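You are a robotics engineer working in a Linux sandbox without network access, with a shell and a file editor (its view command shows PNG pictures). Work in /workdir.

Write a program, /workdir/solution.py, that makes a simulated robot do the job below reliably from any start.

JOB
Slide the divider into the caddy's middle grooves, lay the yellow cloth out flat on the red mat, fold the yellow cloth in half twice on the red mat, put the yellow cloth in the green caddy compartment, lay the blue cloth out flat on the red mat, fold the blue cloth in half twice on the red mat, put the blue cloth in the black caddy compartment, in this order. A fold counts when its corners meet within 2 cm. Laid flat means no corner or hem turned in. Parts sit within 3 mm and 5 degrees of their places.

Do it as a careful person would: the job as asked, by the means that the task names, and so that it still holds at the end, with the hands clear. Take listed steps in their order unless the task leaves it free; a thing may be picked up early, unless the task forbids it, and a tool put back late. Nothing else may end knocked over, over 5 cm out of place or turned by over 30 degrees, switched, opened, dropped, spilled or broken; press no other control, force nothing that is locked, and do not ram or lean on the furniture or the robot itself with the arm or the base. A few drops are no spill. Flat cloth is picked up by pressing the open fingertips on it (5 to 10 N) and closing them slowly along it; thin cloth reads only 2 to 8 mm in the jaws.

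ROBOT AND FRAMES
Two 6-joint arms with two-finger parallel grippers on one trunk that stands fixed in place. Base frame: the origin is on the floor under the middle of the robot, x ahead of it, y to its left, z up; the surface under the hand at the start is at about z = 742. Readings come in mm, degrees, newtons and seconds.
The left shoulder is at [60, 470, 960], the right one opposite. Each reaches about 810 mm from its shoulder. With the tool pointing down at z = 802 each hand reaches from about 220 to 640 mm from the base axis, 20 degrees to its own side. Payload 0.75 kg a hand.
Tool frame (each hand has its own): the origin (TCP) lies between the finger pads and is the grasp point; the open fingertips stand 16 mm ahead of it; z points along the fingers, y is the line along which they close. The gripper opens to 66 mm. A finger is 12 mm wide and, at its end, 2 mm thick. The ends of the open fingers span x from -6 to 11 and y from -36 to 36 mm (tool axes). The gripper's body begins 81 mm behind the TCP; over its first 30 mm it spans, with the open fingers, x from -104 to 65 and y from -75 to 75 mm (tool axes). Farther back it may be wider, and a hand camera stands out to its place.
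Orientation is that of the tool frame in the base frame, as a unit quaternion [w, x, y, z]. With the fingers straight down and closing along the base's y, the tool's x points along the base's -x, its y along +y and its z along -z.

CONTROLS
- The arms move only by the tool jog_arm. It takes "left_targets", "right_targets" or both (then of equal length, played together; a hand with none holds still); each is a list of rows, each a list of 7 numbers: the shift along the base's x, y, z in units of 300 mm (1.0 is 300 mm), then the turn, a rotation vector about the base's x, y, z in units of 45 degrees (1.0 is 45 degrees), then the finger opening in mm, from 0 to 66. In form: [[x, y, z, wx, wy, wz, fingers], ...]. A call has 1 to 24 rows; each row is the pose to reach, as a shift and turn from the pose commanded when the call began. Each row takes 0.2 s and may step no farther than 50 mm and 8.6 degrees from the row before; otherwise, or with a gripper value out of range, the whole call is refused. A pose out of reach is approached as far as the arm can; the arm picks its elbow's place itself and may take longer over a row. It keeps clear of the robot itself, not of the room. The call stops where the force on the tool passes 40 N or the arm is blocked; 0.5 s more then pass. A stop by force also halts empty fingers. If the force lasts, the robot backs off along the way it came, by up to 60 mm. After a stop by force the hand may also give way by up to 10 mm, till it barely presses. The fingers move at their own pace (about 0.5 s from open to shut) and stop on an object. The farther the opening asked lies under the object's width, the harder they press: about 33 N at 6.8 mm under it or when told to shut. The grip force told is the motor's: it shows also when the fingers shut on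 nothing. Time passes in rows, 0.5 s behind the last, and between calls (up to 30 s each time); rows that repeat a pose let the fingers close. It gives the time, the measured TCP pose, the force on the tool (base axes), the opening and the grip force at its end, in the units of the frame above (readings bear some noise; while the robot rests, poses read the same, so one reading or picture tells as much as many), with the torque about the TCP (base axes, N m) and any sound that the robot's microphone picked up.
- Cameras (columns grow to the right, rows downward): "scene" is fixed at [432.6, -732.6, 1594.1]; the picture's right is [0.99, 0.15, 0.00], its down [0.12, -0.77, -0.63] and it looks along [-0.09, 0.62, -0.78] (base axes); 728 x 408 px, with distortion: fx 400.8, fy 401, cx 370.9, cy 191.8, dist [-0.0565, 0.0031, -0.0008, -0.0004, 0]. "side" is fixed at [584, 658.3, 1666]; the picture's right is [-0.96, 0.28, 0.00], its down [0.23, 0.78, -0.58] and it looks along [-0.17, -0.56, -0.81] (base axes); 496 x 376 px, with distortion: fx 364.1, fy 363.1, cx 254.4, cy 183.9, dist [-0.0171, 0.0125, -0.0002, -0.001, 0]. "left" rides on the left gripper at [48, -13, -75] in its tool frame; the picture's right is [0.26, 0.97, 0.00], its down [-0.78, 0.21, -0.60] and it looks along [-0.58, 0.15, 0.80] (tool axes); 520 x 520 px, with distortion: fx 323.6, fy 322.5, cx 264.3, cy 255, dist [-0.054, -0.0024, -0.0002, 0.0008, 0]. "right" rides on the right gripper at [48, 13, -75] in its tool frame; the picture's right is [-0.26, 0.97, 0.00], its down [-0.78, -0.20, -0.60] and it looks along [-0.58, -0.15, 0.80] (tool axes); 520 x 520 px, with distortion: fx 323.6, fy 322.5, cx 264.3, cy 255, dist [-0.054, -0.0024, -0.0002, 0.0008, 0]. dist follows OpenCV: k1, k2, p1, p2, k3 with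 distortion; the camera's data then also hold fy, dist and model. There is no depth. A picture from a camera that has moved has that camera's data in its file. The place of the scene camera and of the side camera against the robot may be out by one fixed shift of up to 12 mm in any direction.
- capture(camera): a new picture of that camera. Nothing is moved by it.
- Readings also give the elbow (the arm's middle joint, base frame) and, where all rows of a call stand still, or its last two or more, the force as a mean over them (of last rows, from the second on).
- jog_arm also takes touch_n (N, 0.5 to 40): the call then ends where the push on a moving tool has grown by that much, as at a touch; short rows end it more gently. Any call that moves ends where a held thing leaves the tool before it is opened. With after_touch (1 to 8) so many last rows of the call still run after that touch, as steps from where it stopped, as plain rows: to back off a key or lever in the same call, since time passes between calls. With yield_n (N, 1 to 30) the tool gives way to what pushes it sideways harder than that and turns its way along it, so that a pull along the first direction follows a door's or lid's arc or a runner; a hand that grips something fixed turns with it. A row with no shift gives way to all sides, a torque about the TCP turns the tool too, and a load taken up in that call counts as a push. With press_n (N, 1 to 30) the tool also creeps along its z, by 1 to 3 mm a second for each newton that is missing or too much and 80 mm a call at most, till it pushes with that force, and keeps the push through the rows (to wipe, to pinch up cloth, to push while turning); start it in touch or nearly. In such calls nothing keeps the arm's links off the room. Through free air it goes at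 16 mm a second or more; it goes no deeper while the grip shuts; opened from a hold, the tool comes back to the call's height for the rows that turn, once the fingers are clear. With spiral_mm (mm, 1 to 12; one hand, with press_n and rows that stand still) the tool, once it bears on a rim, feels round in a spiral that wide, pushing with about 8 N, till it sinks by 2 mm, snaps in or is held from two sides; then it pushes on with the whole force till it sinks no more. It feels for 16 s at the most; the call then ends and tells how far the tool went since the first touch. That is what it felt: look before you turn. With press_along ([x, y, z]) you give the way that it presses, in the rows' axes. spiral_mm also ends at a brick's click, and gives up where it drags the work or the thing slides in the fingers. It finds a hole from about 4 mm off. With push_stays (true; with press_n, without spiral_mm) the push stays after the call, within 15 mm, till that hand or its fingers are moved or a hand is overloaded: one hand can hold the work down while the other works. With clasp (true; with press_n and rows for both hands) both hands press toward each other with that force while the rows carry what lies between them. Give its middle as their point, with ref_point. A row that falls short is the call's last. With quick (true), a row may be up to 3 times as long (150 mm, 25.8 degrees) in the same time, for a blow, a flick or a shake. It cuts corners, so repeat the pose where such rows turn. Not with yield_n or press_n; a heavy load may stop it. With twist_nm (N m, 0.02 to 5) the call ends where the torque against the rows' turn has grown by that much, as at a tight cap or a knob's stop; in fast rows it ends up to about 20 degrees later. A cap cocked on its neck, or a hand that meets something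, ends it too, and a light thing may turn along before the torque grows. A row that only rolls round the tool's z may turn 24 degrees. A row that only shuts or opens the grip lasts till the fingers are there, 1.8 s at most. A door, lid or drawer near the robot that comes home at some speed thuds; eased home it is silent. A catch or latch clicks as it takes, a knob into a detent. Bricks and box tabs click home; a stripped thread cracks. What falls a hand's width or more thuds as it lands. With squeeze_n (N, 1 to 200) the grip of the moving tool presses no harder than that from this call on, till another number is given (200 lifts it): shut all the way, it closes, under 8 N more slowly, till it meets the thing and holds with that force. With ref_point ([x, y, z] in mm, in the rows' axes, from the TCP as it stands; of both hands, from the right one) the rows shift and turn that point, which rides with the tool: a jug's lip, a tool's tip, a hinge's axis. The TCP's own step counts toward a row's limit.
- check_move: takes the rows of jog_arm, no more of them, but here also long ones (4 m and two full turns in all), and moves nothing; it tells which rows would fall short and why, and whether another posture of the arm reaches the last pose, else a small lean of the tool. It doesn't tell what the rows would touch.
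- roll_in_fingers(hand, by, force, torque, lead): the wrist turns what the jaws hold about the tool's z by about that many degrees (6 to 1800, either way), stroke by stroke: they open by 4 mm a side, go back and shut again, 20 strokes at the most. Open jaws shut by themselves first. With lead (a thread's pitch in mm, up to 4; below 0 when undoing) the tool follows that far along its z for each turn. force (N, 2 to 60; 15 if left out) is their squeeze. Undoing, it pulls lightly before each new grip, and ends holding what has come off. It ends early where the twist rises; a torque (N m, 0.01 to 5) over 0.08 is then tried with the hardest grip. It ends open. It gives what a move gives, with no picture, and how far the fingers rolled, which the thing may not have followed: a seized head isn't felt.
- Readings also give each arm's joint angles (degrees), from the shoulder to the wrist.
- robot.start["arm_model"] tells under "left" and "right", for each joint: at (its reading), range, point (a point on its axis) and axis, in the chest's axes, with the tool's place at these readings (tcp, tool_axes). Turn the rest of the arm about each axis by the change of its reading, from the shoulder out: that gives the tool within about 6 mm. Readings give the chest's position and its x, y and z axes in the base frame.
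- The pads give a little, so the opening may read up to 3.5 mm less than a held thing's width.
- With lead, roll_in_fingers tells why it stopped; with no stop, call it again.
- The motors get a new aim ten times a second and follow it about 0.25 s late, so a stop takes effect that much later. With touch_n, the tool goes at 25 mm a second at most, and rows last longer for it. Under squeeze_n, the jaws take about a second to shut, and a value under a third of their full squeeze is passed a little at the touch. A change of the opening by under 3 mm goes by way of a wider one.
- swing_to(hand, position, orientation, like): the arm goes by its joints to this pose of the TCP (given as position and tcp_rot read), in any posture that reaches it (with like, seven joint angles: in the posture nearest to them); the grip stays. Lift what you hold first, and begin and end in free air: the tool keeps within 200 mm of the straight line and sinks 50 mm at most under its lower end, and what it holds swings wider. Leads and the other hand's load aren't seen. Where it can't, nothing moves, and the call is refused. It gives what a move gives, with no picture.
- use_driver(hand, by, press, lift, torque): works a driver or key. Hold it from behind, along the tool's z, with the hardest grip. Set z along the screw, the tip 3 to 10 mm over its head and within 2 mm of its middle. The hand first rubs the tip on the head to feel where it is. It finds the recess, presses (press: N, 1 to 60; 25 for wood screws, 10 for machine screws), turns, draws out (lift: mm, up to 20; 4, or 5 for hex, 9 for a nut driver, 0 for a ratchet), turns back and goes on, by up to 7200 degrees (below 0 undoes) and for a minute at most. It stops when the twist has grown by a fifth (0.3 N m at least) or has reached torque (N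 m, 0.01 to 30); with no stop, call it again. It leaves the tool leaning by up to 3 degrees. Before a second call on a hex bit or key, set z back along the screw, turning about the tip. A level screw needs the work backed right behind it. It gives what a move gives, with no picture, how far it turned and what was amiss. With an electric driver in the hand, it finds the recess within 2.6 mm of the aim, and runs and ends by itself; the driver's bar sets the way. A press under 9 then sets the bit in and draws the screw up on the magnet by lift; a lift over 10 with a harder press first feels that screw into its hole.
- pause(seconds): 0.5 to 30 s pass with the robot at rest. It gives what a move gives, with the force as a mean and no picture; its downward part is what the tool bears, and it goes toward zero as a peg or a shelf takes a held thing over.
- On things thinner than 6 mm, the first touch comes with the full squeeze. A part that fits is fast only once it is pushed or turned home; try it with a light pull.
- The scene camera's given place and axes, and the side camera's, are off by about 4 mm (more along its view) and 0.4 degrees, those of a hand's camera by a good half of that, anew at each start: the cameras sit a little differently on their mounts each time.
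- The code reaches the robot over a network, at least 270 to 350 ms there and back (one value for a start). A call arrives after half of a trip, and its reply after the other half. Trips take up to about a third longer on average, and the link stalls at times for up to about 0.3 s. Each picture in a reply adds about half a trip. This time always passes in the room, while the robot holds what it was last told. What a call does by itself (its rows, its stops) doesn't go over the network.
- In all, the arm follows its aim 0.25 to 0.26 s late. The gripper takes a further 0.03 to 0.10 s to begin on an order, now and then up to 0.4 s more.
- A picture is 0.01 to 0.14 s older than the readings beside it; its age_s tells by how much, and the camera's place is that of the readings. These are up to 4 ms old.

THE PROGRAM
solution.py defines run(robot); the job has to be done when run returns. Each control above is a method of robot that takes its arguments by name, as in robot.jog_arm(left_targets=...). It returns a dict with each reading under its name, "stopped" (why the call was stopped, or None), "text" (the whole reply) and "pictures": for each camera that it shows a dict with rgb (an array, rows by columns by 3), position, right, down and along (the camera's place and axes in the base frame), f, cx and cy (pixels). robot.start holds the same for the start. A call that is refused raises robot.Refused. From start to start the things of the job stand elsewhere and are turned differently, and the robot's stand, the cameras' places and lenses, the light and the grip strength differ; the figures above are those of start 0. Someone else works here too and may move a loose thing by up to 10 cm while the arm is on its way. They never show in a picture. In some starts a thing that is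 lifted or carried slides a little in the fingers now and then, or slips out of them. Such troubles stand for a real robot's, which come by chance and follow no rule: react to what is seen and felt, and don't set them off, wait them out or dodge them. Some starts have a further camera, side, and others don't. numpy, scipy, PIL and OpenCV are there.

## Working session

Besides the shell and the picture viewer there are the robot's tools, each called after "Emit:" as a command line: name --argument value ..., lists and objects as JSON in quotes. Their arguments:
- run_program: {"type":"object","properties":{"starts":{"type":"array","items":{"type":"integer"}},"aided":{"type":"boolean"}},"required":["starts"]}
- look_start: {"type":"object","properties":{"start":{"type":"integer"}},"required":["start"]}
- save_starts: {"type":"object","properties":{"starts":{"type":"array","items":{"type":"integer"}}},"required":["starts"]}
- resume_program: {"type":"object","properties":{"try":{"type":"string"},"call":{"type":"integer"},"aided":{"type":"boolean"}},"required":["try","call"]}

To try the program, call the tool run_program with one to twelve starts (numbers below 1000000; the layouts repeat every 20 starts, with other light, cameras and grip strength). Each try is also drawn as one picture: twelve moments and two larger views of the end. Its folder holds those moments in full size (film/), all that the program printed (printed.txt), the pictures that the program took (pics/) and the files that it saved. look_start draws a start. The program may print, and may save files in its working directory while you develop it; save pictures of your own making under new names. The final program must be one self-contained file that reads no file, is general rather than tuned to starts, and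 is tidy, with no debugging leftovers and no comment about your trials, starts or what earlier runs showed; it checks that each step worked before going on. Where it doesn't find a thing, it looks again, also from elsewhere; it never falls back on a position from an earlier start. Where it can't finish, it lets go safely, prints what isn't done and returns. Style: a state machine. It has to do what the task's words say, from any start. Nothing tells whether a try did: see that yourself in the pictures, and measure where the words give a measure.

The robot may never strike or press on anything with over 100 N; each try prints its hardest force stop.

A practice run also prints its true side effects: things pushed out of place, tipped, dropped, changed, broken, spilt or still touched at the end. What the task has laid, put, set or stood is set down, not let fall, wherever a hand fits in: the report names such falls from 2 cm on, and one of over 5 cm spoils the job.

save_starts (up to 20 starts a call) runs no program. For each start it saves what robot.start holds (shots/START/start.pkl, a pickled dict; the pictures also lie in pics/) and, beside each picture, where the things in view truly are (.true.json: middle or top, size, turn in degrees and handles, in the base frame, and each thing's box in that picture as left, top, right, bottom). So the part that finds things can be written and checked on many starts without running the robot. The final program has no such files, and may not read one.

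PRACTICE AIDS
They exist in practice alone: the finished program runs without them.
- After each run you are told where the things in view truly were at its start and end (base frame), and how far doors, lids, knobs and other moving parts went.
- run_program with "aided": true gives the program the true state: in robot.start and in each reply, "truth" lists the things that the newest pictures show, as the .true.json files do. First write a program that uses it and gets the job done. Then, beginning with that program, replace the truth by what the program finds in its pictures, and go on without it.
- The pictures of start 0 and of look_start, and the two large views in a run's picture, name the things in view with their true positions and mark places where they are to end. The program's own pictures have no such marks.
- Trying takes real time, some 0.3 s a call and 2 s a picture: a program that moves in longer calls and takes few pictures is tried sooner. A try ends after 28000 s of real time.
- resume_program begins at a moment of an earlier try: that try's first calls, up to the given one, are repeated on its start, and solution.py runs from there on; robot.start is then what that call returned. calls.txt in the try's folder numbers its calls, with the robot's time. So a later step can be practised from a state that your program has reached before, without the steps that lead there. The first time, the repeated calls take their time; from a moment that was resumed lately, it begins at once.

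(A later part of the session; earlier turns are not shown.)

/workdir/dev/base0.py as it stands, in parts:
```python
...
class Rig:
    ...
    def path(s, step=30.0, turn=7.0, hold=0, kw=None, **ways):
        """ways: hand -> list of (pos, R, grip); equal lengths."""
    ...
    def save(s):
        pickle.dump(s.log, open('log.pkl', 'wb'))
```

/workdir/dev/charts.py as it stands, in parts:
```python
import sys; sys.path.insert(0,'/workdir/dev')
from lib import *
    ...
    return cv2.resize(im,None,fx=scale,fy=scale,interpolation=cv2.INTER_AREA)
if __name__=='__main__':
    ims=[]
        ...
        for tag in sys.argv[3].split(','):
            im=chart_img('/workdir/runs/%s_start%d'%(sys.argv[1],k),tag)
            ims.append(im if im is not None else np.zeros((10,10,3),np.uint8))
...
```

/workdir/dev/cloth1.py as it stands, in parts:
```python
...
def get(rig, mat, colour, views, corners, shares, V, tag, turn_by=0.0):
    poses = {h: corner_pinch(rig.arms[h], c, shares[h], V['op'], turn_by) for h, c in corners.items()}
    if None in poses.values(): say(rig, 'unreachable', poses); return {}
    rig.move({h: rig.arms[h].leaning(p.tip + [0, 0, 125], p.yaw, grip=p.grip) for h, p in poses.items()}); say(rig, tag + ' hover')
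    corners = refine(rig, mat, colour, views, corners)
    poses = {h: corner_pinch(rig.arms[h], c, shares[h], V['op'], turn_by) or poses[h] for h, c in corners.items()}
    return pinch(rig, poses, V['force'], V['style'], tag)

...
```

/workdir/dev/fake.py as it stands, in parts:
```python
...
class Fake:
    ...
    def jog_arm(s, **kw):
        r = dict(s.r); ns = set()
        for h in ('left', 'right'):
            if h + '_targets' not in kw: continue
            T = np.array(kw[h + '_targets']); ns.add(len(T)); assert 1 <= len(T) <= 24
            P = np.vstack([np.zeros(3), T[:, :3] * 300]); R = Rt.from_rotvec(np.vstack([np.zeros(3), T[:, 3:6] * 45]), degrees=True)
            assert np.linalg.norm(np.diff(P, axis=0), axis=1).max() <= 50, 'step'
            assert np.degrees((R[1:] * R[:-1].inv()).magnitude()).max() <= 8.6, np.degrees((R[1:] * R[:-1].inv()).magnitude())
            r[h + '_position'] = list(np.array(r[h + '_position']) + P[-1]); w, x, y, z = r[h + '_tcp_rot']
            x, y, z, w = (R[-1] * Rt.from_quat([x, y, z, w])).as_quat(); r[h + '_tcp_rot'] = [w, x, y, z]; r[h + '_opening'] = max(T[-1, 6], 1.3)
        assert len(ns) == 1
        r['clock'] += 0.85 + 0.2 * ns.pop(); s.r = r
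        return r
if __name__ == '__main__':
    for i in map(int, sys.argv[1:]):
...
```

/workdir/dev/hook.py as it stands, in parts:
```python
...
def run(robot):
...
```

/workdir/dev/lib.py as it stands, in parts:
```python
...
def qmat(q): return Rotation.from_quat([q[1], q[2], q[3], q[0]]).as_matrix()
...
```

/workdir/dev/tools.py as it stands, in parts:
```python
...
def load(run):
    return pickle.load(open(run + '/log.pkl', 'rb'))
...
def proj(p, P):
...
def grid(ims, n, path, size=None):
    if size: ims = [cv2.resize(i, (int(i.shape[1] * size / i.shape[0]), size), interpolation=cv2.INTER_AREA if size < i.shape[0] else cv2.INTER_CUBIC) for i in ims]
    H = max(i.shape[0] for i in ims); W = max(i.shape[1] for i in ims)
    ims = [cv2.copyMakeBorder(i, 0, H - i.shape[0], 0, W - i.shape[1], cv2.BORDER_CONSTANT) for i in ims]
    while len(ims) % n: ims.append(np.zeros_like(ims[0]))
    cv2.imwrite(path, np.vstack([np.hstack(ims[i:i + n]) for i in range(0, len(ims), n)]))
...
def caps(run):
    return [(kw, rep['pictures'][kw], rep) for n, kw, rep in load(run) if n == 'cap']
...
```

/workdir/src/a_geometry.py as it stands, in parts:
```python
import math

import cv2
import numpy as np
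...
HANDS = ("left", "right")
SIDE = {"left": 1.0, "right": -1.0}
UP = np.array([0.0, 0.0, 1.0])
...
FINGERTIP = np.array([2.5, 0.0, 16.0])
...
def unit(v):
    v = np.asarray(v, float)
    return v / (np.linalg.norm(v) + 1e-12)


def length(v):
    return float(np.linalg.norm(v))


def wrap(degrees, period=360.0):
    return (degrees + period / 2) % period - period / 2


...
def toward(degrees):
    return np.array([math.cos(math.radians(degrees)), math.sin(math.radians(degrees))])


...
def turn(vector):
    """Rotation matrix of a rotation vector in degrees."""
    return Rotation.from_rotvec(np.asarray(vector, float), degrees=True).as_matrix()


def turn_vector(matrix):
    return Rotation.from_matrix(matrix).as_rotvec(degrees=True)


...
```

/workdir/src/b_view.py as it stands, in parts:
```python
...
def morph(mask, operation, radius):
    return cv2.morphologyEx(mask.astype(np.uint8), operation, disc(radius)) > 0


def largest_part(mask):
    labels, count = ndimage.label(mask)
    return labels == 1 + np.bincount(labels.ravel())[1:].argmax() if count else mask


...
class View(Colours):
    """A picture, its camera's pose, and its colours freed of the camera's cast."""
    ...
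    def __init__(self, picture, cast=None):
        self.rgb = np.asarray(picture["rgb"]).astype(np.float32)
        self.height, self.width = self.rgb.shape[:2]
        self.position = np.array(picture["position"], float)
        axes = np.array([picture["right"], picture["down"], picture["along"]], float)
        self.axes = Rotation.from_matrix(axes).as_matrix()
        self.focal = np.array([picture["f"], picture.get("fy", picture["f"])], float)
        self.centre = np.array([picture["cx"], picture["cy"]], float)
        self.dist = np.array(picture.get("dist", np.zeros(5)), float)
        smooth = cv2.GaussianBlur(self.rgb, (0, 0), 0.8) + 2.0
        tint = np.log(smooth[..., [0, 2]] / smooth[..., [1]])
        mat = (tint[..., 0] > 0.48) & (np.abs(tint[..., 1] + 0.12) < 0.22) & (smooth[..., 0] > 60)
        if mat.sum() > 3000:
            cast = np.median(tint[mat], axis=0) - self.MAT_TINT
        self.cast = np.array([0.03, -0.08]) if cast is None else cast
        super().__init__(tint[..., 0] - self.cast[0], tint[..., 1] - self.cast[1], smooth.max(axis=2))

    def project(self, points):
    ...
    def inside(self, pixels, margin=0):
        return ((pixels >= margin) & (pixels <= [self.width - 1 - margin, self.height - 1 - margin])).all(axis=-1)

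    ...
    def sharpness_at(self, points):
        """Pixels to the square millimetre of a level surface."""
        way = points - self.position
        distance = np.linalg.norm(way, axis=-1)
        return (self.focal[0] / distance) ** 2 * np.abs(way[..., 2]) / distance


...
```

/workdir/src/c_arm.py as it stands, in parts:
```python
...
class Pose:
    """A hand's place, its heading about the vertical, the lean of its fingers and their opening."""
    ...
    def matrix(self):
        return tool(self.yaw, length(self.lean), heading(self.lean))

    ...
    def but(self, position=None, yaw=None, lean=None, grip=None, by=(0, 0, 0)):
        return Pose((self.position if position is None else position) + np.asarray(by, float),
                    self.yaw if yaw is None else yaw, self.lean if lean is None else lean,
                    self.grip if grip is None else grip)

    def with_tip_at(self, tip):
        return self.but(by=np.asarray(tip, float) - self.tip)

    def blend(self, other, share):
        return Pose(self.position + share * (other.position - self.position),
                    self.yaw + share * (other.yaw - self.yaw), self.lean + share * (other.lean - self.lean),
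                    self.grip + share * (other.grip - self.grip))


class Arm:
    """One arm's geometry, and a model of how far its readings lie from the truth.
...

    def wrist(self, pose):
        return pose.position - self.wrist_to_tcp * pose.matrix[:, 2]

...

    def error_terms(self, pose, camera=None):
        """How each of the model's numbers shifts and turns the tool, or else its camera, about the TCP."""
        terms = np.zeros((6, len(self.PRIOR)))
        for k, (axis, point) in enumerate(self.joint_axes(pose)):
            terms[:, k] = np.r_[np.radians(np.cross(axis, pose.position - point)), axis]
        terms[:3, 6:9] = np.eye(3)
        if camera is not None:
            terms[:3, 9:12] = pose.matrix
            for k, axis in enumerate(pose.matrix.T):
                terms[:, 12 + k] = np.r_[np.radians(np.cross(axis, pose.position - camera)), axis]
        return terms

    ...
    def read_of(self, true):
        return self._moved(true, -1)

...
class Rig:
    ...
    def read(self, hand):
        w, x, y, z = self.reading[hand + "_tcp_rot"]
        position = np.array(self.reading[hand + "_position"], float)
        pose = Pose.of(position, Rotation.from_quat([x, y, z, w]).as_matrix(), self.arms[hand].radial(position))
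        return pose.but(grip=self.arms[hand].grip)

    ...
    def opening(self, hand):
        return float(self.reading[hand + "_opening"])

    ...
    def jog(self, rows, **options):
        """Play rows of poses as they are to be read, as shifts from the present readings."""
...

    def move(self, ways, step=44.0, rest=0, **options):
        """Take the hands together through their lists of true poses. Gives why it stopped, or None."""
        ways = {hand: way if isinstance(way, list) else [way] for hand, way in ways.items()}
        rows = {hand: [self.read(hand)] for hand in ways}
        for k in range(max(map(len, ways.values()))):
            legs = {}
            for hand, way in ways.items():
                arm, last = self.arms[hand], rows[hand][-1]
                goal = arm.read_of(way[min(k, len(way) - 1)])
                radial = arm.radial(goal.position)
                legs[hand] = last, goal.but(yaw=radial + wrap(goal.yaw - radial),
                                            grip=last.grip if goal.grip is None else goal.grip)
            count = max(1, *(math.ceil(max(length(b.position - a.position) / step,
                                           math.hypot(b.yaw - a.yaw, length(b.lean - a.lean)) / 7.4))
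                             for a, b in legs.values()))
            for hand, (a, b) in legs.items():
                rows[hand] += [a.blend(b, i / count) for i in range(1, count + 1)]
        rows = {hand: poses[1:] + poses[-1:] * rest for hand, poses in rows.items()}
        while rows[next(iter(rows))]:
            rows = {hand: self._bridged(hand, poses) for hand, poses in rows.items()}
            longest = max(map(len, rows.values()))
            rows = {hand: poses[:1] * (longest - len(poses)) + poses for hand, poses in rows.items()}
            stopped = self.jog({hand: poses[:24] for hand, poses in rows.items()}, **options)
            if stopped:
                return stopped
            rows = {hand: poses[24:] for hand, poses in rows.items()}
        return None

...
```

View /workdir/pics/o.png

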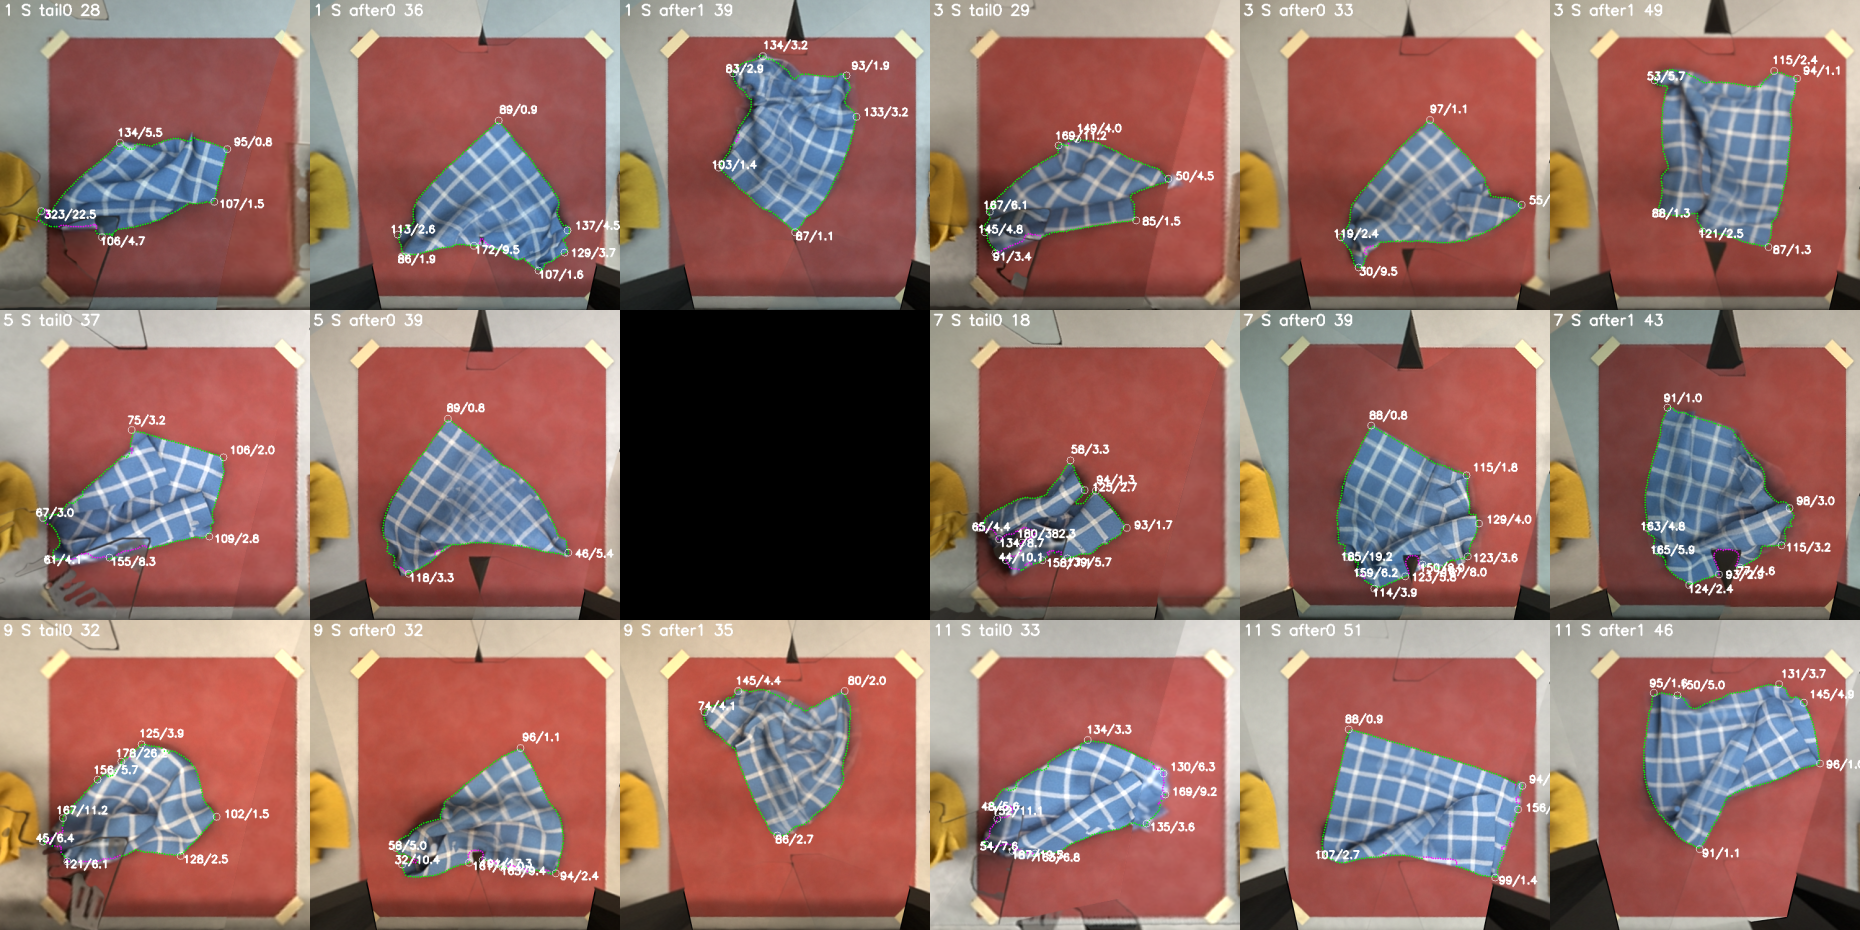

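```bash
cd /workdir; cat > dev/show.py <<'E'
import sys; sys.path.insert(0,'/workdir/dev')
from lib import *
def pics(run, pats, cams=None, half=330, centre=(450,20,880)):
    out=[]
    for k,p,r in caps(run):
        if any(re.search(t, r['tag']) for t in pats) and (cams is None or k in cams):
            im=p['rgb'][:,:,::-1].copy()
            if k in('scene','side'):
                u,v=proj(p,[centre])[0]; h=int(half*p['f']/np.linalg.norm(np.array(centre)-p['position']))
                im=cv2.getRectSubPix(im,(2*h,2*h),(float(u),float(v))); im=cv2.resize(im,(520,520),interpolation=cv2.INTER_CUBIC)
            cv2.putText(im,'%s %s %s'%(run.split('start')[-1],k[:2],r['tag']),(5,28),0,0.95,(0,255,0),2)
            out.append(im)
    return out
import re
if __name__=='__main__':
    ims=[]
    for k in eval(sys.argv[2]):
        ims+=pics('/workdir/runs/%s_start%d'%(sys.argv[1],k),sys.argv[3].split(','),sys.argv[6].split(',') if len(sys.argv)>6 else None)
    grid(ims,int(sys.argv[4]),'/workdir/pics/o.png',int(sys.argv[5]))
E
python3 dev/show.py 007 "[11,0]" "^P.*pressed,^P.*lifted,L2 hanging,L2 opened,L2 left" 5 370; grep -E " P| L2" runs/007_start11/trace.txt | cut -c1-260
```

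```text
#61 P1/0.5 hover t=95.3 real=422  | l tip[515.5 117.7 864.9] yaw-16 lean[ 2.6 -0.7] F[-10.2   7.8  -0.4] o44.1 g0 | r tip[ 431.7 -114.3  873.5] yaw24 lean[ 0.9 -1.1] F[1.2 0.1 2.4] o44.0 g0
#65 P1/0.5 down t=100.1 real=431  | l tip[519.1 109.9 744.1] yaw-15 lean[-0.   0.4] F[-11.6   7.4   2.7] o44.1 g0 | r tip[ 426.  -103.9  743.9] yaw41 lean[-0.6 -0.3] F[-6.7 -7.6  6.9] o44.1 g0 [517.5 110.2 743. ] [ 429.8 -102.6  743. ]
#66 P1/0.5 pressed t=101.8 real=438  | l tip[520.9 108.7 743.5] yaw-16 lean[0.4 0. ] F[-9.3  7.4 11.5] o43.6 g0 | r tip[ 427.8 -102.4  743.7] yaw41 lean[-0.4 -0.1] F[-5.4 -6.2 10.3] o44.0 g0
#69 P1/0.5 closed t=111.4 real=534  | l tip[522.4 104.  743.5] yaw-16 lean[ 0.9 -0.6] F[ 1.2 -0.5 12. ] o2.6 g6 | r tip[427.4 -96.4 743.6] yaw41 lean[0.1 0.5] F[-5.2 -3.9 10.7] o2.8 g7
#70 P1/0.5 lifted t=112.6 real=546  | l tip[505.5 106.4 750.3] yaw-16 lean[-1.5  1.1] F[ 10.3 -11.2  -4.2] o2.2 g5 | r tip[ 423.7 -101.2  757.1] yaw41 lean[-0.6 -0.6] F[ 6.8  9.8 -3.7] o2.5 g6
#73 L2 hanging t=116.6 real=581  | l tip[ 406.9  124.  1054.3] yaw3 lean[-0.   1.6] F[ 0.  0. -4.] o2.2 g5 | r tip[ 375.7  -81.4 1054.8] yaw56 lean[-0.4 -0.3] F[-3.5 -4.2 -1.4] o2.7 g6
#76 L2 laid t=122.1 real=605  | l tip[581.5 138.2 759.8] yaw9 lean[10.7 -6.7] F[-10.    5.5   2.4] o2.1 g4 | r tip[582.2 -61.4 748.4] yaw67 lean[18.2 14.5] F[-11.   -7.9   3.4] o2.7 g6
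#77 L2 opened t=124.8 real=615  | l tip[586.1 133.7 746.7] yaw9 lean[10.9 -6.9] F[-0.2  0.9 13.5] o45.1 g2 | r tip[591.  -63.5 750.3] yaw67 lean[19.4 15.2] F[-7.5 -6.3  3.9] o44.0 g0
#80 L2 left t=127.6 real=626  | l tip[582.2 134.5 809. ] yaw9 lean[ 9.3 -5.8] F[-0.1  0.6 -3.3] o65.8 g0 | r tip[587.3 -68.1 814.9] yaw67 lean[17.4 13.3] F[-1.5 -0.8 -4.6] o65.8 g0
```

View /workdir/pics/o.png

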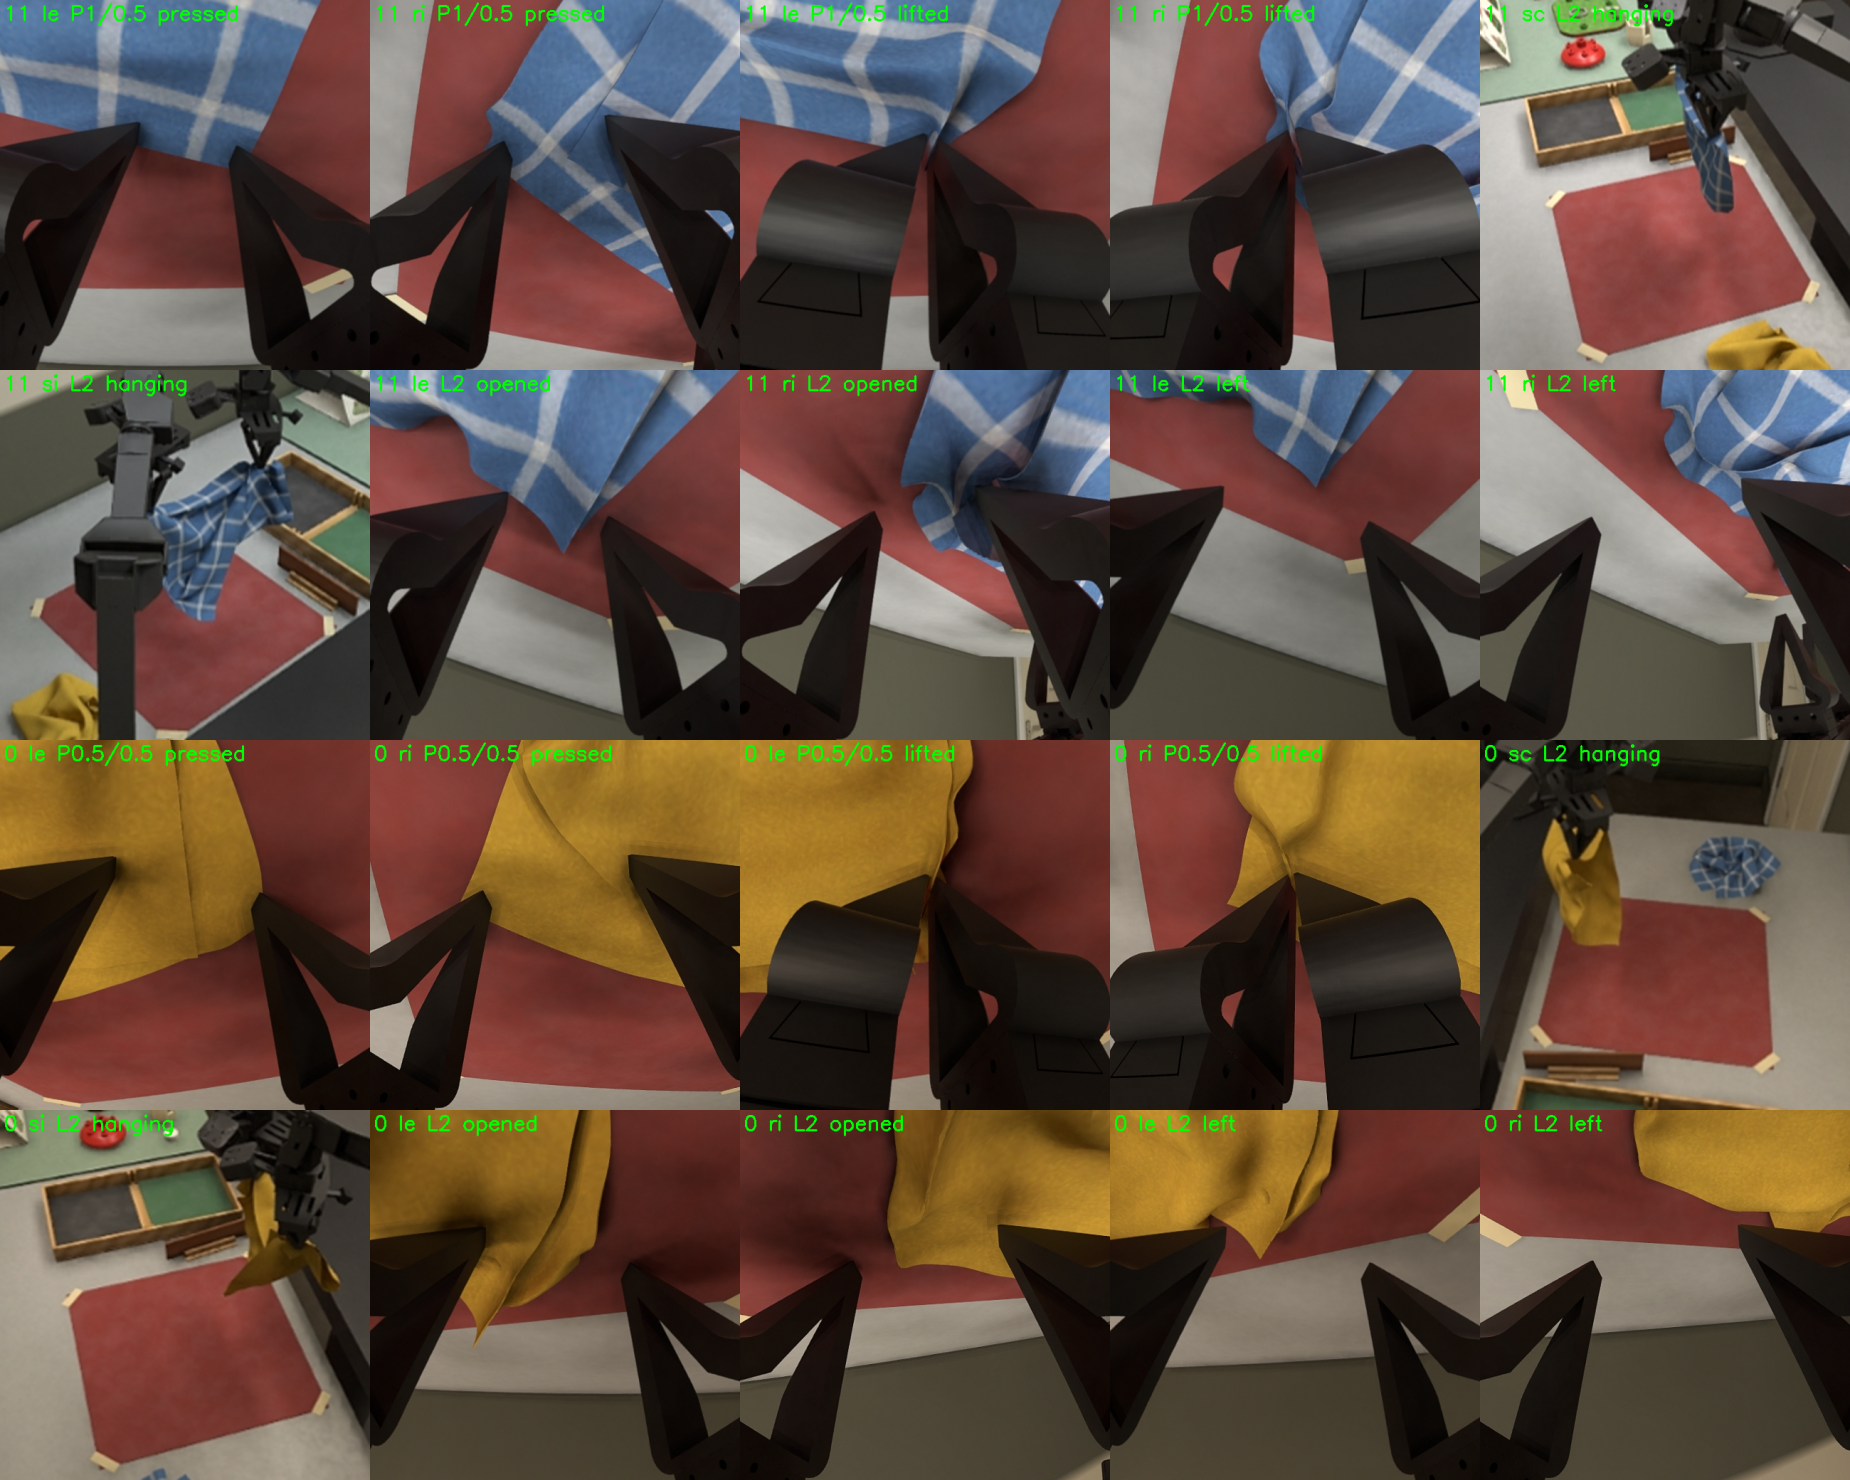

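```bash
cd /workdir; python3 - <<'E'
import sys; sys.path.insert(0,'/workdir/dev')
from lib import *
L=load('/workdir/runs/007_start11')
for n,kw,rep in L:
    if n=='jog_arm' and rep['n'] in (69,71,72,73,76):
        print(rep['n'], {k:(len(v), np.array(v)[-1].round(2)) if 'targets' in k else v for k,v in kw.items()})
        print('\n'.join(l for l in rep['text'].splitlines() if not any(w in l for w in('torque','chest','elbow','_rot'))))
E
for i in 0 1 2 3 5 6 7 8 9 10 11; do grep -E "closed" runs/007_start$i/trace.txt | sed -E 's/tip[^o]*//g; s/real=[0-9]+//' | tr '\n' ';'; echo; done; grep -h "stopped\|block\|short" runs/007_*/trace.txt | cut -c1-170
```

```text
69 {'left_targets': (12, array([-0.,  0.,  0.,  0.,  0.,  0.,  0.])), 'right_targets': (12, array([-0., -0.,  0.,  0.,  0.,  0.,  0.])), 'press_n': 9}
clock: 111.4
left_position: [534.6, 122.8, 761.0]
left_contact_force: [1.2, -0.5, 12.0]
left_opening: 2.6
left_gripper_force: 5.5
left_joint angles: [34.9, 66.2, 0.0, 36.6, 3.8, 78.2, 22.0]
right_position: [438.6, -87.5, 760.4]
right_contact_force: [-5.2, -3.9, 10.7]
right_opening: 2.8
right_gripper_force: 7.1
right_joint angles: [44.7, 52.3, 0.0, 64.7, 1.8, 63.8, 2.2]
left joints allow a turn about the tool's z of: [190.0, -150.0]
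right joints allow a turn about the tool's z of: [170.0, -170.0]
73 {'left_targets': (14, array([-0.77,  0.11,  1.  ,  0.05, -0.02,  0.54,  0.  ])), 'right_targets': (14, array([-0.49,  0.14,  0.98,  0.02, -0.01,  0.57,  0.  ]))}
clock: 116.6
left_position: [417.9, 142.6, 1071.2]
left_contact_force: [0.0, 0.0, -4.0]
left_opening: 2.2
left_gripper_force: 4.7
left_joint angles: [41.4, 31.9, 0.0, 41.3, 2.8, 110.0, 47.0]
right_position: [386.1, -73.3, 1071.6]
right_contact_force: [-3.5, -4.2, -1.4]
right_opening: 2.7
right_gripper_force: 6.0
right_joint angles: [50.0, 45.7, 0.0, 15.5, 1.6, 120.5, -7.0]
right hand out of reach, approached as far as the arm can: row 9 (row 9: the arm is stretched; short by 6.0 mm and 1.0 degrees)
left joints allow a turn about the tool's z of: [220.0, -120.0]
right joints allow a turn about the tool's z of: [180.0, -160.0]
76 {'left_targets': (17, array([ 0.62,  0.05, -1.01, -0.19, -0.23,  0.2 ,  0.  ])), 'right_targets': (17, array([ 0.71,  0.06, -1.02,  0.31, -0.46,  0.19,  0.  ]))}
clock: 122.1
left_position: [591.2, 160.9, 775.8]
left_contact_force: [-10.0, 5.5, 2.4]
left_opening: 2.1
left_gripper_force: 4.5
left_joint angles: [29.0, 60.3, 0.0, 46.2, 4.2, 62.9, 41.0]
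right_position: [587.9, -55.8, 763.2]
right_contact_force: [-11.0, -7.9, 3.4]
right_opening: 2.7
right_gripper_force: 6.5
right_joint angles: [37.7, 69.7, 0.0, 31.9, 1.9, 56.3, -30.5]
left joints allow a turn about the tool's z of: [210.0, -130.0]
right joints allow a turn about the tool's z of: [200.0, -140.0]
#28 A0 closed t=41.7   | l o2.0 g33 | r o65.9 g0;#44 C0.5 closed t=73.2   | l o2.0 g33 | r o2.3 g33;#70 P0.5/0.5 closed t=119.4   | l o5.2 g5 | r o1.4 g33;
#28 A0 closed t=34.5   | l o8.9 g26 | r o65.9 g0;#44 C0.5 closed t=68.3   | l o2.8 g11 | r o5.9 g4;#69 P0/0 closed t=109.8   | l o5.9 g4 | r o2.1 g26;
#28 A0 closed t=35.4   | l o1.9 g31 | r o66.1 g0;#44 C0.5 closed t=68.0   | l o2.1 g31 | r o7.1 g5;#68 P1/0 closed t=104.3   | l o8.7 g24 | r o0.0 g26;
#28 A0 closed t=34.7   | l o2.0 g29 | r o65.9 g0;#44 C0.5 closed t=62.6   | l o2.0 g29 | r o7.7 g24;#68 P0/0 closed t=102.2   | l o2.4 g32 | r o2.2 g7;
#28 A0.5 closed t=42.8   | l o2.3 g15 | r o65.9 g0;#45 C1 closed t=77.6   | l o2.3 g15 | r o2.4 g11;#70 P0.5/0 closed t=115.5   | l o39.1 g0 | r o39.3 g0;
#28 A0.5 closed t=36.1   | l o8.5 g30 | r o65.9 g0;#44 C1 closed t=65.8   | l o3.4 g13 | r o1.9 g33;#68 P0.5/0.5 closed t=100.9   | l o0.0 g26 | r o0.0 g25;
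#28 A0.5 closed t=38.8   | l o4.6 g5 | r o66.0 g0;#45 C1 closed t=69.3   | l o2.3 g26 | r o2.9 g26;#69 P1/0.5 closed t=108.5  stopped in row 4 (left hand): the held thing left the tool; the comman | l o55.6 g0 | r o52.7 g0;
#28 A1 closed t=37.9   | l o3.0 g22 | r o65.7 g0;#44 C0 closed t=69.8   | l o2.6 g22 | r o7.1 g3;#69 P0/1 closed t=108.3   | l o5.0 g22 | r o7.4 g13;
#28 A1 closed t=40.9   | l o3.8 g6 | r o66.0 g0;#44 C0 closed t=72.6   | l o2.2 g33 | r o2.7 g9;#69 P0/0 closed t=110.7   | l o4.7 g6 | r o2.3 g5;
#28 A1 closed t=44.6   | l o7.4 g27 | r o66.0 g0;#44 C0 closed t=75.8   | l o2.7 g10 | r o1.8 g33;#68 P0/1 closed t=124.7   | l o2.8 g33 | r o4.6 g6;
#28 A1 closed t=34.7   | l o39.0 g0 | r o65.9 g0;#45 C0 closed t=69.8   | l o2.5 g7 | r o8.8 g28;#69 P1/0.5 closed t=111.4   | l o2.6 g6 | r o2.8 g7;
#64 P1/0 down t=98.4 real=501 stopped in row 4 (right hand): the force on the tool passed its limit  | l tip[ 341.9 -105.3  747.3] yaw-75 lean[  5.1 -14.7] F[ 4.1 -8.2  3
#64 P0.5/0.5 down t=94.7 real=532 stopped in row 7 (left hand): the arm was blocked (hand on the other a | l tip[385.4  58.6 801.9] yaw-64 lean[-0.3  1.9] F[ 0.5  0.1 -2.
#69 P1/0.5 closed t=108.5 real=522 stopped in row 4 (left hand): the held thing left the tool; the comman | l tip[456.4  35.6 750.5] yaw-28 lean[-0.5 -0. ] F[-0.7  0.9  3
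#76 L2 laid t=114.9 real=552 stopped in row 3 (left hand): the arm was blocked (hand on the other a | l tip[460.4  54.  833.6] yaw-17 lean[ 2.1 -0.6] F[-9.1  9.1 -0.2] o1
#80 L2 left t=120.0 real=561 stopped in row 1 (left hand): the arm was blocked (hand on the other a | l tip[463.7  50.4 812. ] yaw-17 lean[ 2.5 -1.4] F[-0.3 -0.4  1. ] o6
```

```bash
cd /workdir; python3 - <<'E'
import sys; sys.path.insert(0,'/workdir/dev')
from lib import *
for run in ('007_start3','007_start5'):
    L=load('/workdir/runs/'+run); t=0; out=[]
    for n,kw,rep in L:
        if n=='jog_arm':
            rows=len(kw.get('left_targets',kw.get('right_targets')))
            out.append('%d:%dr%s %.1fs/%.0f'%(rep['n'],rows,'P' if 'press_n' in kw else '',rep['clock']-t,rep['real'])); t=rep['clock']
            extra=[l for l in rep['text'].splitlines() if ':' not in l[:26] and 'joints allow' not in l]
            if extra: out.append(str(extra)[:200])
        else: out.append('c')
    print(run,' '.join(out))
E
```

```text
007_start3 1:5r 2.1s/2 c c 4:7r 3.4s/3 c c 7:10r 4.1s/4 c c 10:5r 3.0s/3 c c 13:6r 3.3s/4 c c c c 18:7r 4.7s/5 c c c 22:8r 4.9s/4 c 24:3r 2.9s/5 25:3r 1.5s/11 26:4rP 1.6s/5 c 28:4rP 3.2s/10 29:2r 1.3s/5 c 31:4r 2.1s/5 32:24r 4.0s/13 ['left hand out of reach, approached as far as the arm can: row 16 (row 16: the arm is stretched; short by 11.0 mm and 1.0 degrees)'] 33:23r 5.5s/21 34:6r 2.0s/9 c c c 38:8r 4.5s/10 c 40:3r 2.5s/7 41:2r 1.2s/7 42:4rP 1.6s/10 c 44:4rP 3.2s/36 45:2r 1.2s/19 c 47:14r 4.3s/47 c c 50:14r 4.7s/17 51:8rP 5.4s/42 c c 54:3r 2.5s/14 c c 57:10r 3.8s/6 c c 60:7r 4.3s/4 c c 63:3r 3.1s/5 64:2r 1.2s/5 65:4rP 1.7s/24 c c 68:4rP 7.4s/24 69:2r 1.3s/5 c c 72:15r 4.8s/13 c c 75:14r 4.9s/17 76:8rP 2.9s/8 c c 79:3r 2.5s/3 c c 82:15r 4.9s/3 c c
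007_start5 1:5r 2.2s/3 c c 4:7r 3.9s/3 c c 7:10r 4.2s/5 c c 10:5r 3.3s/3 c c 13:6r 3.5s/1 c c c c 18:6r 5.1s/2 c c c 22:5r 4.2s/2 c 24:3r 2.7s/1 25:3r 1.5s/3 26:4rP 1.7s/4 c 28:12rP 10.5s/26 29:2r 1.3s/4 c 31:4r 2.4s/5 32:24r 2.6s/9 ['left hand out of reach, approached as far as the arm can: row 8 (row 8: the arm is stretched; short by 7.0 mm and 1.0 degrees)'] 33:24r 5.7s/22 34:4r 1.8s/11 35:6r 2.0s/19 c c c 39:5r 4.2s/22 c 41:3r 2.9s/19 42:2r 1.3s/10 43:4rP 1.7s/16 c 45:12rP 8.9s/29 46:2r 1.3s/6 c 48:13r 3.2s/35 ['right hand out of reach, approached as far as the arm can: row 8 (row 8: the arm is stretched; short by 3.0 mm and 0.0 degrees)'] c c 51:14r 4.9s/33 52:1r 1.1s/9 53:2r 1.7s/13 c c 56:3r 2.8s/6 c c 59:14r 5.2s/3 c c 62:7r 4.1s/2 c c 65:22r 7.4s/5 66:2r 1.3s/4 67:4rP 1.3s/3 ['right hand out of reach, approached as far as the arm can: row 2 (row 2: joint 2 at its end (1 is at the shoulder); short by 0.0 mm and 0.0 degrees)'] c c 70:12rP 3.6s/6 ['right hand out of reach, approached as far as the arm can: row 3 (row 3: joint 2 at its end (1 is at the shoulder); short by 1.0 mm and 0.0 degrees)'] 71:2r 1.8s/7 c c
```

```bash
cd /workdir; python3 - <<'E'
import sys; sys.path.insert(0,'/workdir/dev')
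from lib import *
# finger masks in the hand cameras from all start pictures (open fingers)
ims=[]
for h in HANDS:
    a=np.array([pickle.load(open(f'shots/{i}/start.pkl','rb'))['pictures'][h]['rgb'].max(axis=2) for i in range(20)]).astype(float)
    m=np.percentile(a,85,axis=0)<75
    np.save(f'dev/finger_{h}.npy',m); ims.append(np.dstack([m*255]*3).astype(np.uint8))
grid(ims,2,'pics/o.png',400)
E
```

```text
(no output)
```

View /workdir/pics/o.png

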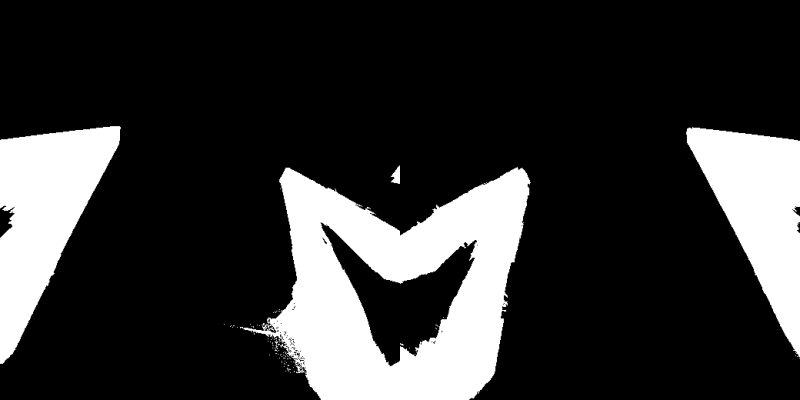

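```bash
cd /workdir; python3 - <<'E'
s=open('src/a_geometry.py').read()
s=s.replace("return Rotation.from_rotvec(np.asarray(vector, float), degrees=True).as_matrix()","return cv2.Rodrigues(np.radians(np.asarray(vector, float)))[0]")
s=s.replace("return Rotation.from_matrix(matrix).as_rotvec(degrees=True)","return np.degrees(cv2.Rodrigues(np.ascontiguousarray(matrix))[0].ravel())")
open('src/a_geometry.py','w').write(s)
s=open('src/c_arm.py').read()
old=s[s.index("    def wrist(self, pose):"):s.index("    def error_terms(")]
new='''    def elbow_for(self, wrists):
        """Where the elbow stands, upward, for wrists at these places."""
        way = wrists - self.shoulder
        flat = np.linalg.norm(way[..., :2], axis=-1, keepdims=True)
        span = np.minimum(np.linalg.norm(way, axis=-1, keepdims=True), self.upper + self.fore - 1)
        rise = (np.arctan2(way[..., 2:], flat)
                + np.arccos((self.upper ** 2 + span ** 2 - self.fore ** 2) / (2 * self.upper * span)))
        return self.shoulder + self.upper * (np.cos(rise) * way * [1, 1, 0] / flat + np.sin(rise) * UP)

    def joint_axes(self, pose):
        fingers = pose.matrix[:, 2]
        wrist = pose.position - self.wrist_to_tcp * fingers
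        elbow = self.elbow_for(wrist)
        across = unit(np.cross(UP, wrist - self.shoulder))
        forearm = unit(wrist - elbow)
        return [(UP, self.shoulder), (across, self.shoulder), (across, elbow),
                (forearm, wrist), (unit(np.cross(forearm, fingers)), wrist), (fingers, wrist)]

    def least_lean(self, read, way, most):
        """How much farther a pose has to lean that way for the arm to reach it, or None."""
        extra = np.arange(0, most, 1.0)
        leans = np.radians(read.lean + extra[:, None] * way)
        sizes = np.linalg.norm(leans, axis=1, keepdims=True) + 1e-9
        fingers = np.c_[leans / sizes * np.sin(sizes), -np.cos(sizes)]
        wrists = read.tip - (self.wrist_to_tcp + FINGERTIP[2]) * fingers
        elbows = self.elbow_for(wrists)
        forearms = (wrists - elbows) / self.fore
        across = np.cross(UP, unit(read.tip - self.shoulder))
        fits = ((np.linalg.norm(wrists - self.shoulder, axis=1) < self.SPAN)
                & (elbows[:, 2] > self.shoulder[2] + 0.22 * self.upper)
                & (np.cross(forearms, fingers) @ across > 0.17) & ((forearms * fingers).sum(axis=1) > -0.5))
        return float(extra[fits.argmax()]) if fits.any() else None

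    def within_reach(self, read):
        out = toward(self.radial(read.tip))
        extra = self.least_lean(read, out, 95)
        return read.but(lean=read.lean + extra * out).with_tip_at(read.tip) if extra else read

    def leaning(self, tip, yaw, level=False, least=0.0, grip=None):
        """The most upright pose with the fingertips there, or None; if level, both are at one height."""
        out = toward(self.radial(tip))
        way = toward(yaw) * np.sign(toward(yaw) @ out + 1e-9) if level else out
        pose = Pose(tip, yaw, least * way, grip).with_tip_at(tip)
        extra = self.least_lean(self.read_of(pose), way, 38 - least if level else 95)
        return None if extra is None else pose.but(lean=(least + extra + min(extra, 2)) * way).with_tip_at(tip)

'''
s=s.replace(old,new)
old=s[s.index("    def move(self, ways"):]
new='''    def rows_along(self, ways, step):
        """Rows that take the hands together through their true poses, leaning where the reach asks for it."""
        rows = [{hand: self.read(hand) for hand in ways}]
        for k in range(max(map(len, ways.values()))):
            goals = {}
            for hand, way in ways.items():
                goal = self.arms[hand].read_of(way[min(k, len(way) - 1)])
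                radial = self.arms[hand].radial(goal.position)
                goals[hand] = goal.but(yaw=radial + wrap(goal.yaw - radial),
                                       grip=rows[-1][hand].grip if goal.grip is None else goal.grip)
            for row in steps_between(rows[-1], goals, step, 7.0):
                row = {hand: self.arms[hand].within_reach(pose) for hand, pose in row.items()}
                rows += steps_between(rows[-1], row, 48.0, 8.0)
        return rows[1:]

    def move(self, ways, step=44.0, rest=0, **options):
        """Take the hands through their true poses. Gives why they stopped short, or None."""
        rows = self.rows_along({hand: way if isinstance(way, list) else [way] for hand, way in ways.items()}, step)
        rows += rows[-1:] * rest
        for _ in range(len(rows) // 20 + 4):
            now = {hand: self.read(hand) for hand in ways}
            now = {hand: pose.but(yaw=rows[0][hand].yaw + wrap(pose.yaw - rows[0][hand].yaw))
                   for hand, pose in now.items()}
            rows = steps_between(now, rows[0], 49.0, 8.2) + rows[1:]
            stopped = self.jog({hand: [row[hand] for row in rows[:24]] for hand in ways}, **options)
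            cut = re.search(r"in row (\\d+).*left the tool|out of reach.*?row (\\d+)", self.reading["text"])
            if stopped and "left the tool" not in stopped:
                return stopped
            if cut and stopped and any(self.is_empty(hand) for hand in ways):
                return stopped
            rows = rows[int(cut.group(1) or cut.group(2)) if cut else 24:]
            if not rows:
                return None
        return "out of reach"

    def is_empty(self, hand):
        """Whether a hand that is told to shut has nothing between its fingers."""
        return self.arms[hand].grip == 0 and (self.opening(hand) < 0.6 or self.squeeze(hand) < 1.5)

    def squeeze(self, hand):
        return float(self.reading[hand + "_gripper_force"])


def steps_between(starts, goals, step, twist):
    """Even steps of the hands from one set of poses to another."""
    count = max(1, *(math.ceil(max(length(goals[hand].position - start.position) / step,
                                   math.hypot(goals[hand].yaw - start.yaw, length(goals[hand].lean - start.lean)) / twist))
                     for hand, start in starts.items()))
    return [{hand: start.blend(goals[hand], k / count) for hand, start in starts.items()} for k in range(1, count + 1)]
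'''
s=s.replace(old,new)
open('src/c_arm.py','w').write(s)
s=open('src/a_geometry.py').read()
s=s.replace("import math\n","import math\nimport re\n")
open('src/a_geometry.py','w').write(s)
s=open('dev/fake.py').read()
s=s.replace("s.r = r\n        return r","s.r = r; r['text'] = ''\n        for h in ('left', 'right'): r[h + '_gripper_force'] = 30\n        return r")
open('dev/fake.py','w').write(s)
E
grep -h "left the tool" runs/007_start7/trace.txt | cut -c1-50; python3 - <<'E'
import sys; sys.path.insert(0,'/workdir/dev')
from lib import *
for n,kw,rep in load('/workdir/runs/007_start7'):
    if n=='jog_arm' and rep['stopped']: print(repr(rep['stopped'])); print([l for l in rep['text'].splitlines() if 'row' in l])
st=pickle.load(open('/workdir/shots/1/start.pkl','rb'))
arms={h:Arm(h,st) for h in HANDS}
from scipy.ndimage import binary_dilation, binary_fill_holes
masks={}
for h in HANDS:
    m=np.load(f'/workdir/dev/finger_{h}.npy'); m=largest_part(m[:, :260]).astype(bool); m2=largest_part(np.load(f'/workdir/dev/finger_{h}.npy')[:,260:])
    masks[h]=binary_dilation(morph(np.c_[m,m2],cv2.MORPH_CLOSE,45),iterations=12)
V={h:View(st['pictures'][h]) for h in HANDS}
rel={}
for h in HANDS:
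    R=qmat(st[h+'_tcp_rot']); rel[h]=(R.T@(V[h].position-st[h+'_position']), V[h].axes@R)
def sharp(h,pose,P):
    v=V[h]; v.position=pose.position+pose.matrix@rel[h][0]; v.axes=rel[h][1]@pose.matrix.T
    px=v.project(P); ok=v.inside(px,10); q=np.clip(px,0,519).astype(int); ok&=~masks[h][q[:,1],q[:,0]]
    return v.sharpness_at(P)*ok
g=np.stack(np.meshgrid(np.arange(-195,200,15),np.arange(-195,200,15)),-1).reshape(-1,2)
rng=np.random.default_rng(0); best=[]
def score(x):
    tot=0
    for mc in ((400,0),(450,50)):
        P=np.c_[g+mc,np.full(len(g),743)]; S=0
        for h in HANDS:
            s=SIDE[h]; p=arms[h].leaning(np.array([mc[0]+x[0],mc[1]+s*x[1],x[2]]),-s*x[3],least=max(x[4],0))
            if p is None: return -1e9,0
            S=np.maximum(S,sharp(h,p,P))
        tot+=np.mean(np.log(S+1e-6).clip(-12,0)); 
    return tot/2,(S==0).mean()
for it in range(2500):
    x=np.array([rng.uniform(-200,150),rng.uniform(130,330),rng.uniform(980,1200),rng.uniform(0,180),rng.uniform(-10,20)])
    best.append((*score(x),x))
best.sort(key=lambda b:-b[0])
for b in best[:12]: print(round(b[0],2),round(b[1],3),b[2].round(0))
E
```

```text
#69 P1/0.5 closed t=108.5 real=522 stopped in row 
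'stopped in row 4 (left hand): the held thing left the tool; the commanded pose is now the measured one'
['stopped in row 4 (left hand): the held thing left the tool; the commanded pose is now the measured one']
'stopped in row 3 (left hand): the arm was blocked (hand on the other arm); the commanded pose is now the measured one'
['left hand out of reach, approached as far as the arm can: row 3 (row 3: the arm would meet the other arm; short by 9.0 mm and 4.0 degrees)', 'right hand out of reach, approached as far as the arm can: row 3 (row 3: the arm would meet the other arm; short by 6.0 mm and 4.0 degrees)', 'stopped in row 3 (left hand): the arm was blocked (hand on the other arm); the commanded pose is now the measured one']
'stopped in row 1 (left hand): the arm was blocked (hand on the other arm); the commanded pose is now the measured one'
['stopped in row 1 (left hand): the arm was blocked (hand on the other arm); the commanded pose is now the measured one']
-0.61 0.012 [ -14.  151. 1005.  107.   -9.]
-0.67 0.005 [ -54.  157. 1035.  102.    1.]
-0.69 0.003 [ 12. 136. 997. 154.  16.]
-0.69 0.0 [   4.  206. 1020.  125.    3.]
-0.71 0.016 [ 121.  160. 1001.  175.   10.]
-0.72 0.003 [ 57. 193. 980. 126.  -9.]
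-0.73 0.016 [110. 190. 991. 163.   7.]
-0.75 0.0 [  41.  208. 1010.  130.    6.]
-0.76 0.001 [ -14.  201. 1016.  149.   11.]
-0.76 0.003 [ -47.  235. 1005.  126.   10.]
-0.76 0.01 [ 22. 175. 987. 147.  15.]
-0.77 0.0 [ -18.  193. 1056.  115.    6.]/workdir/src/c_arm.py:76: RuntimeWarning: invalid value encountered in arccos
  + np.arccos((self.upper ** 2 + span ** 2 - self.fore ** 2) / (2 * self.upper * span)))
```

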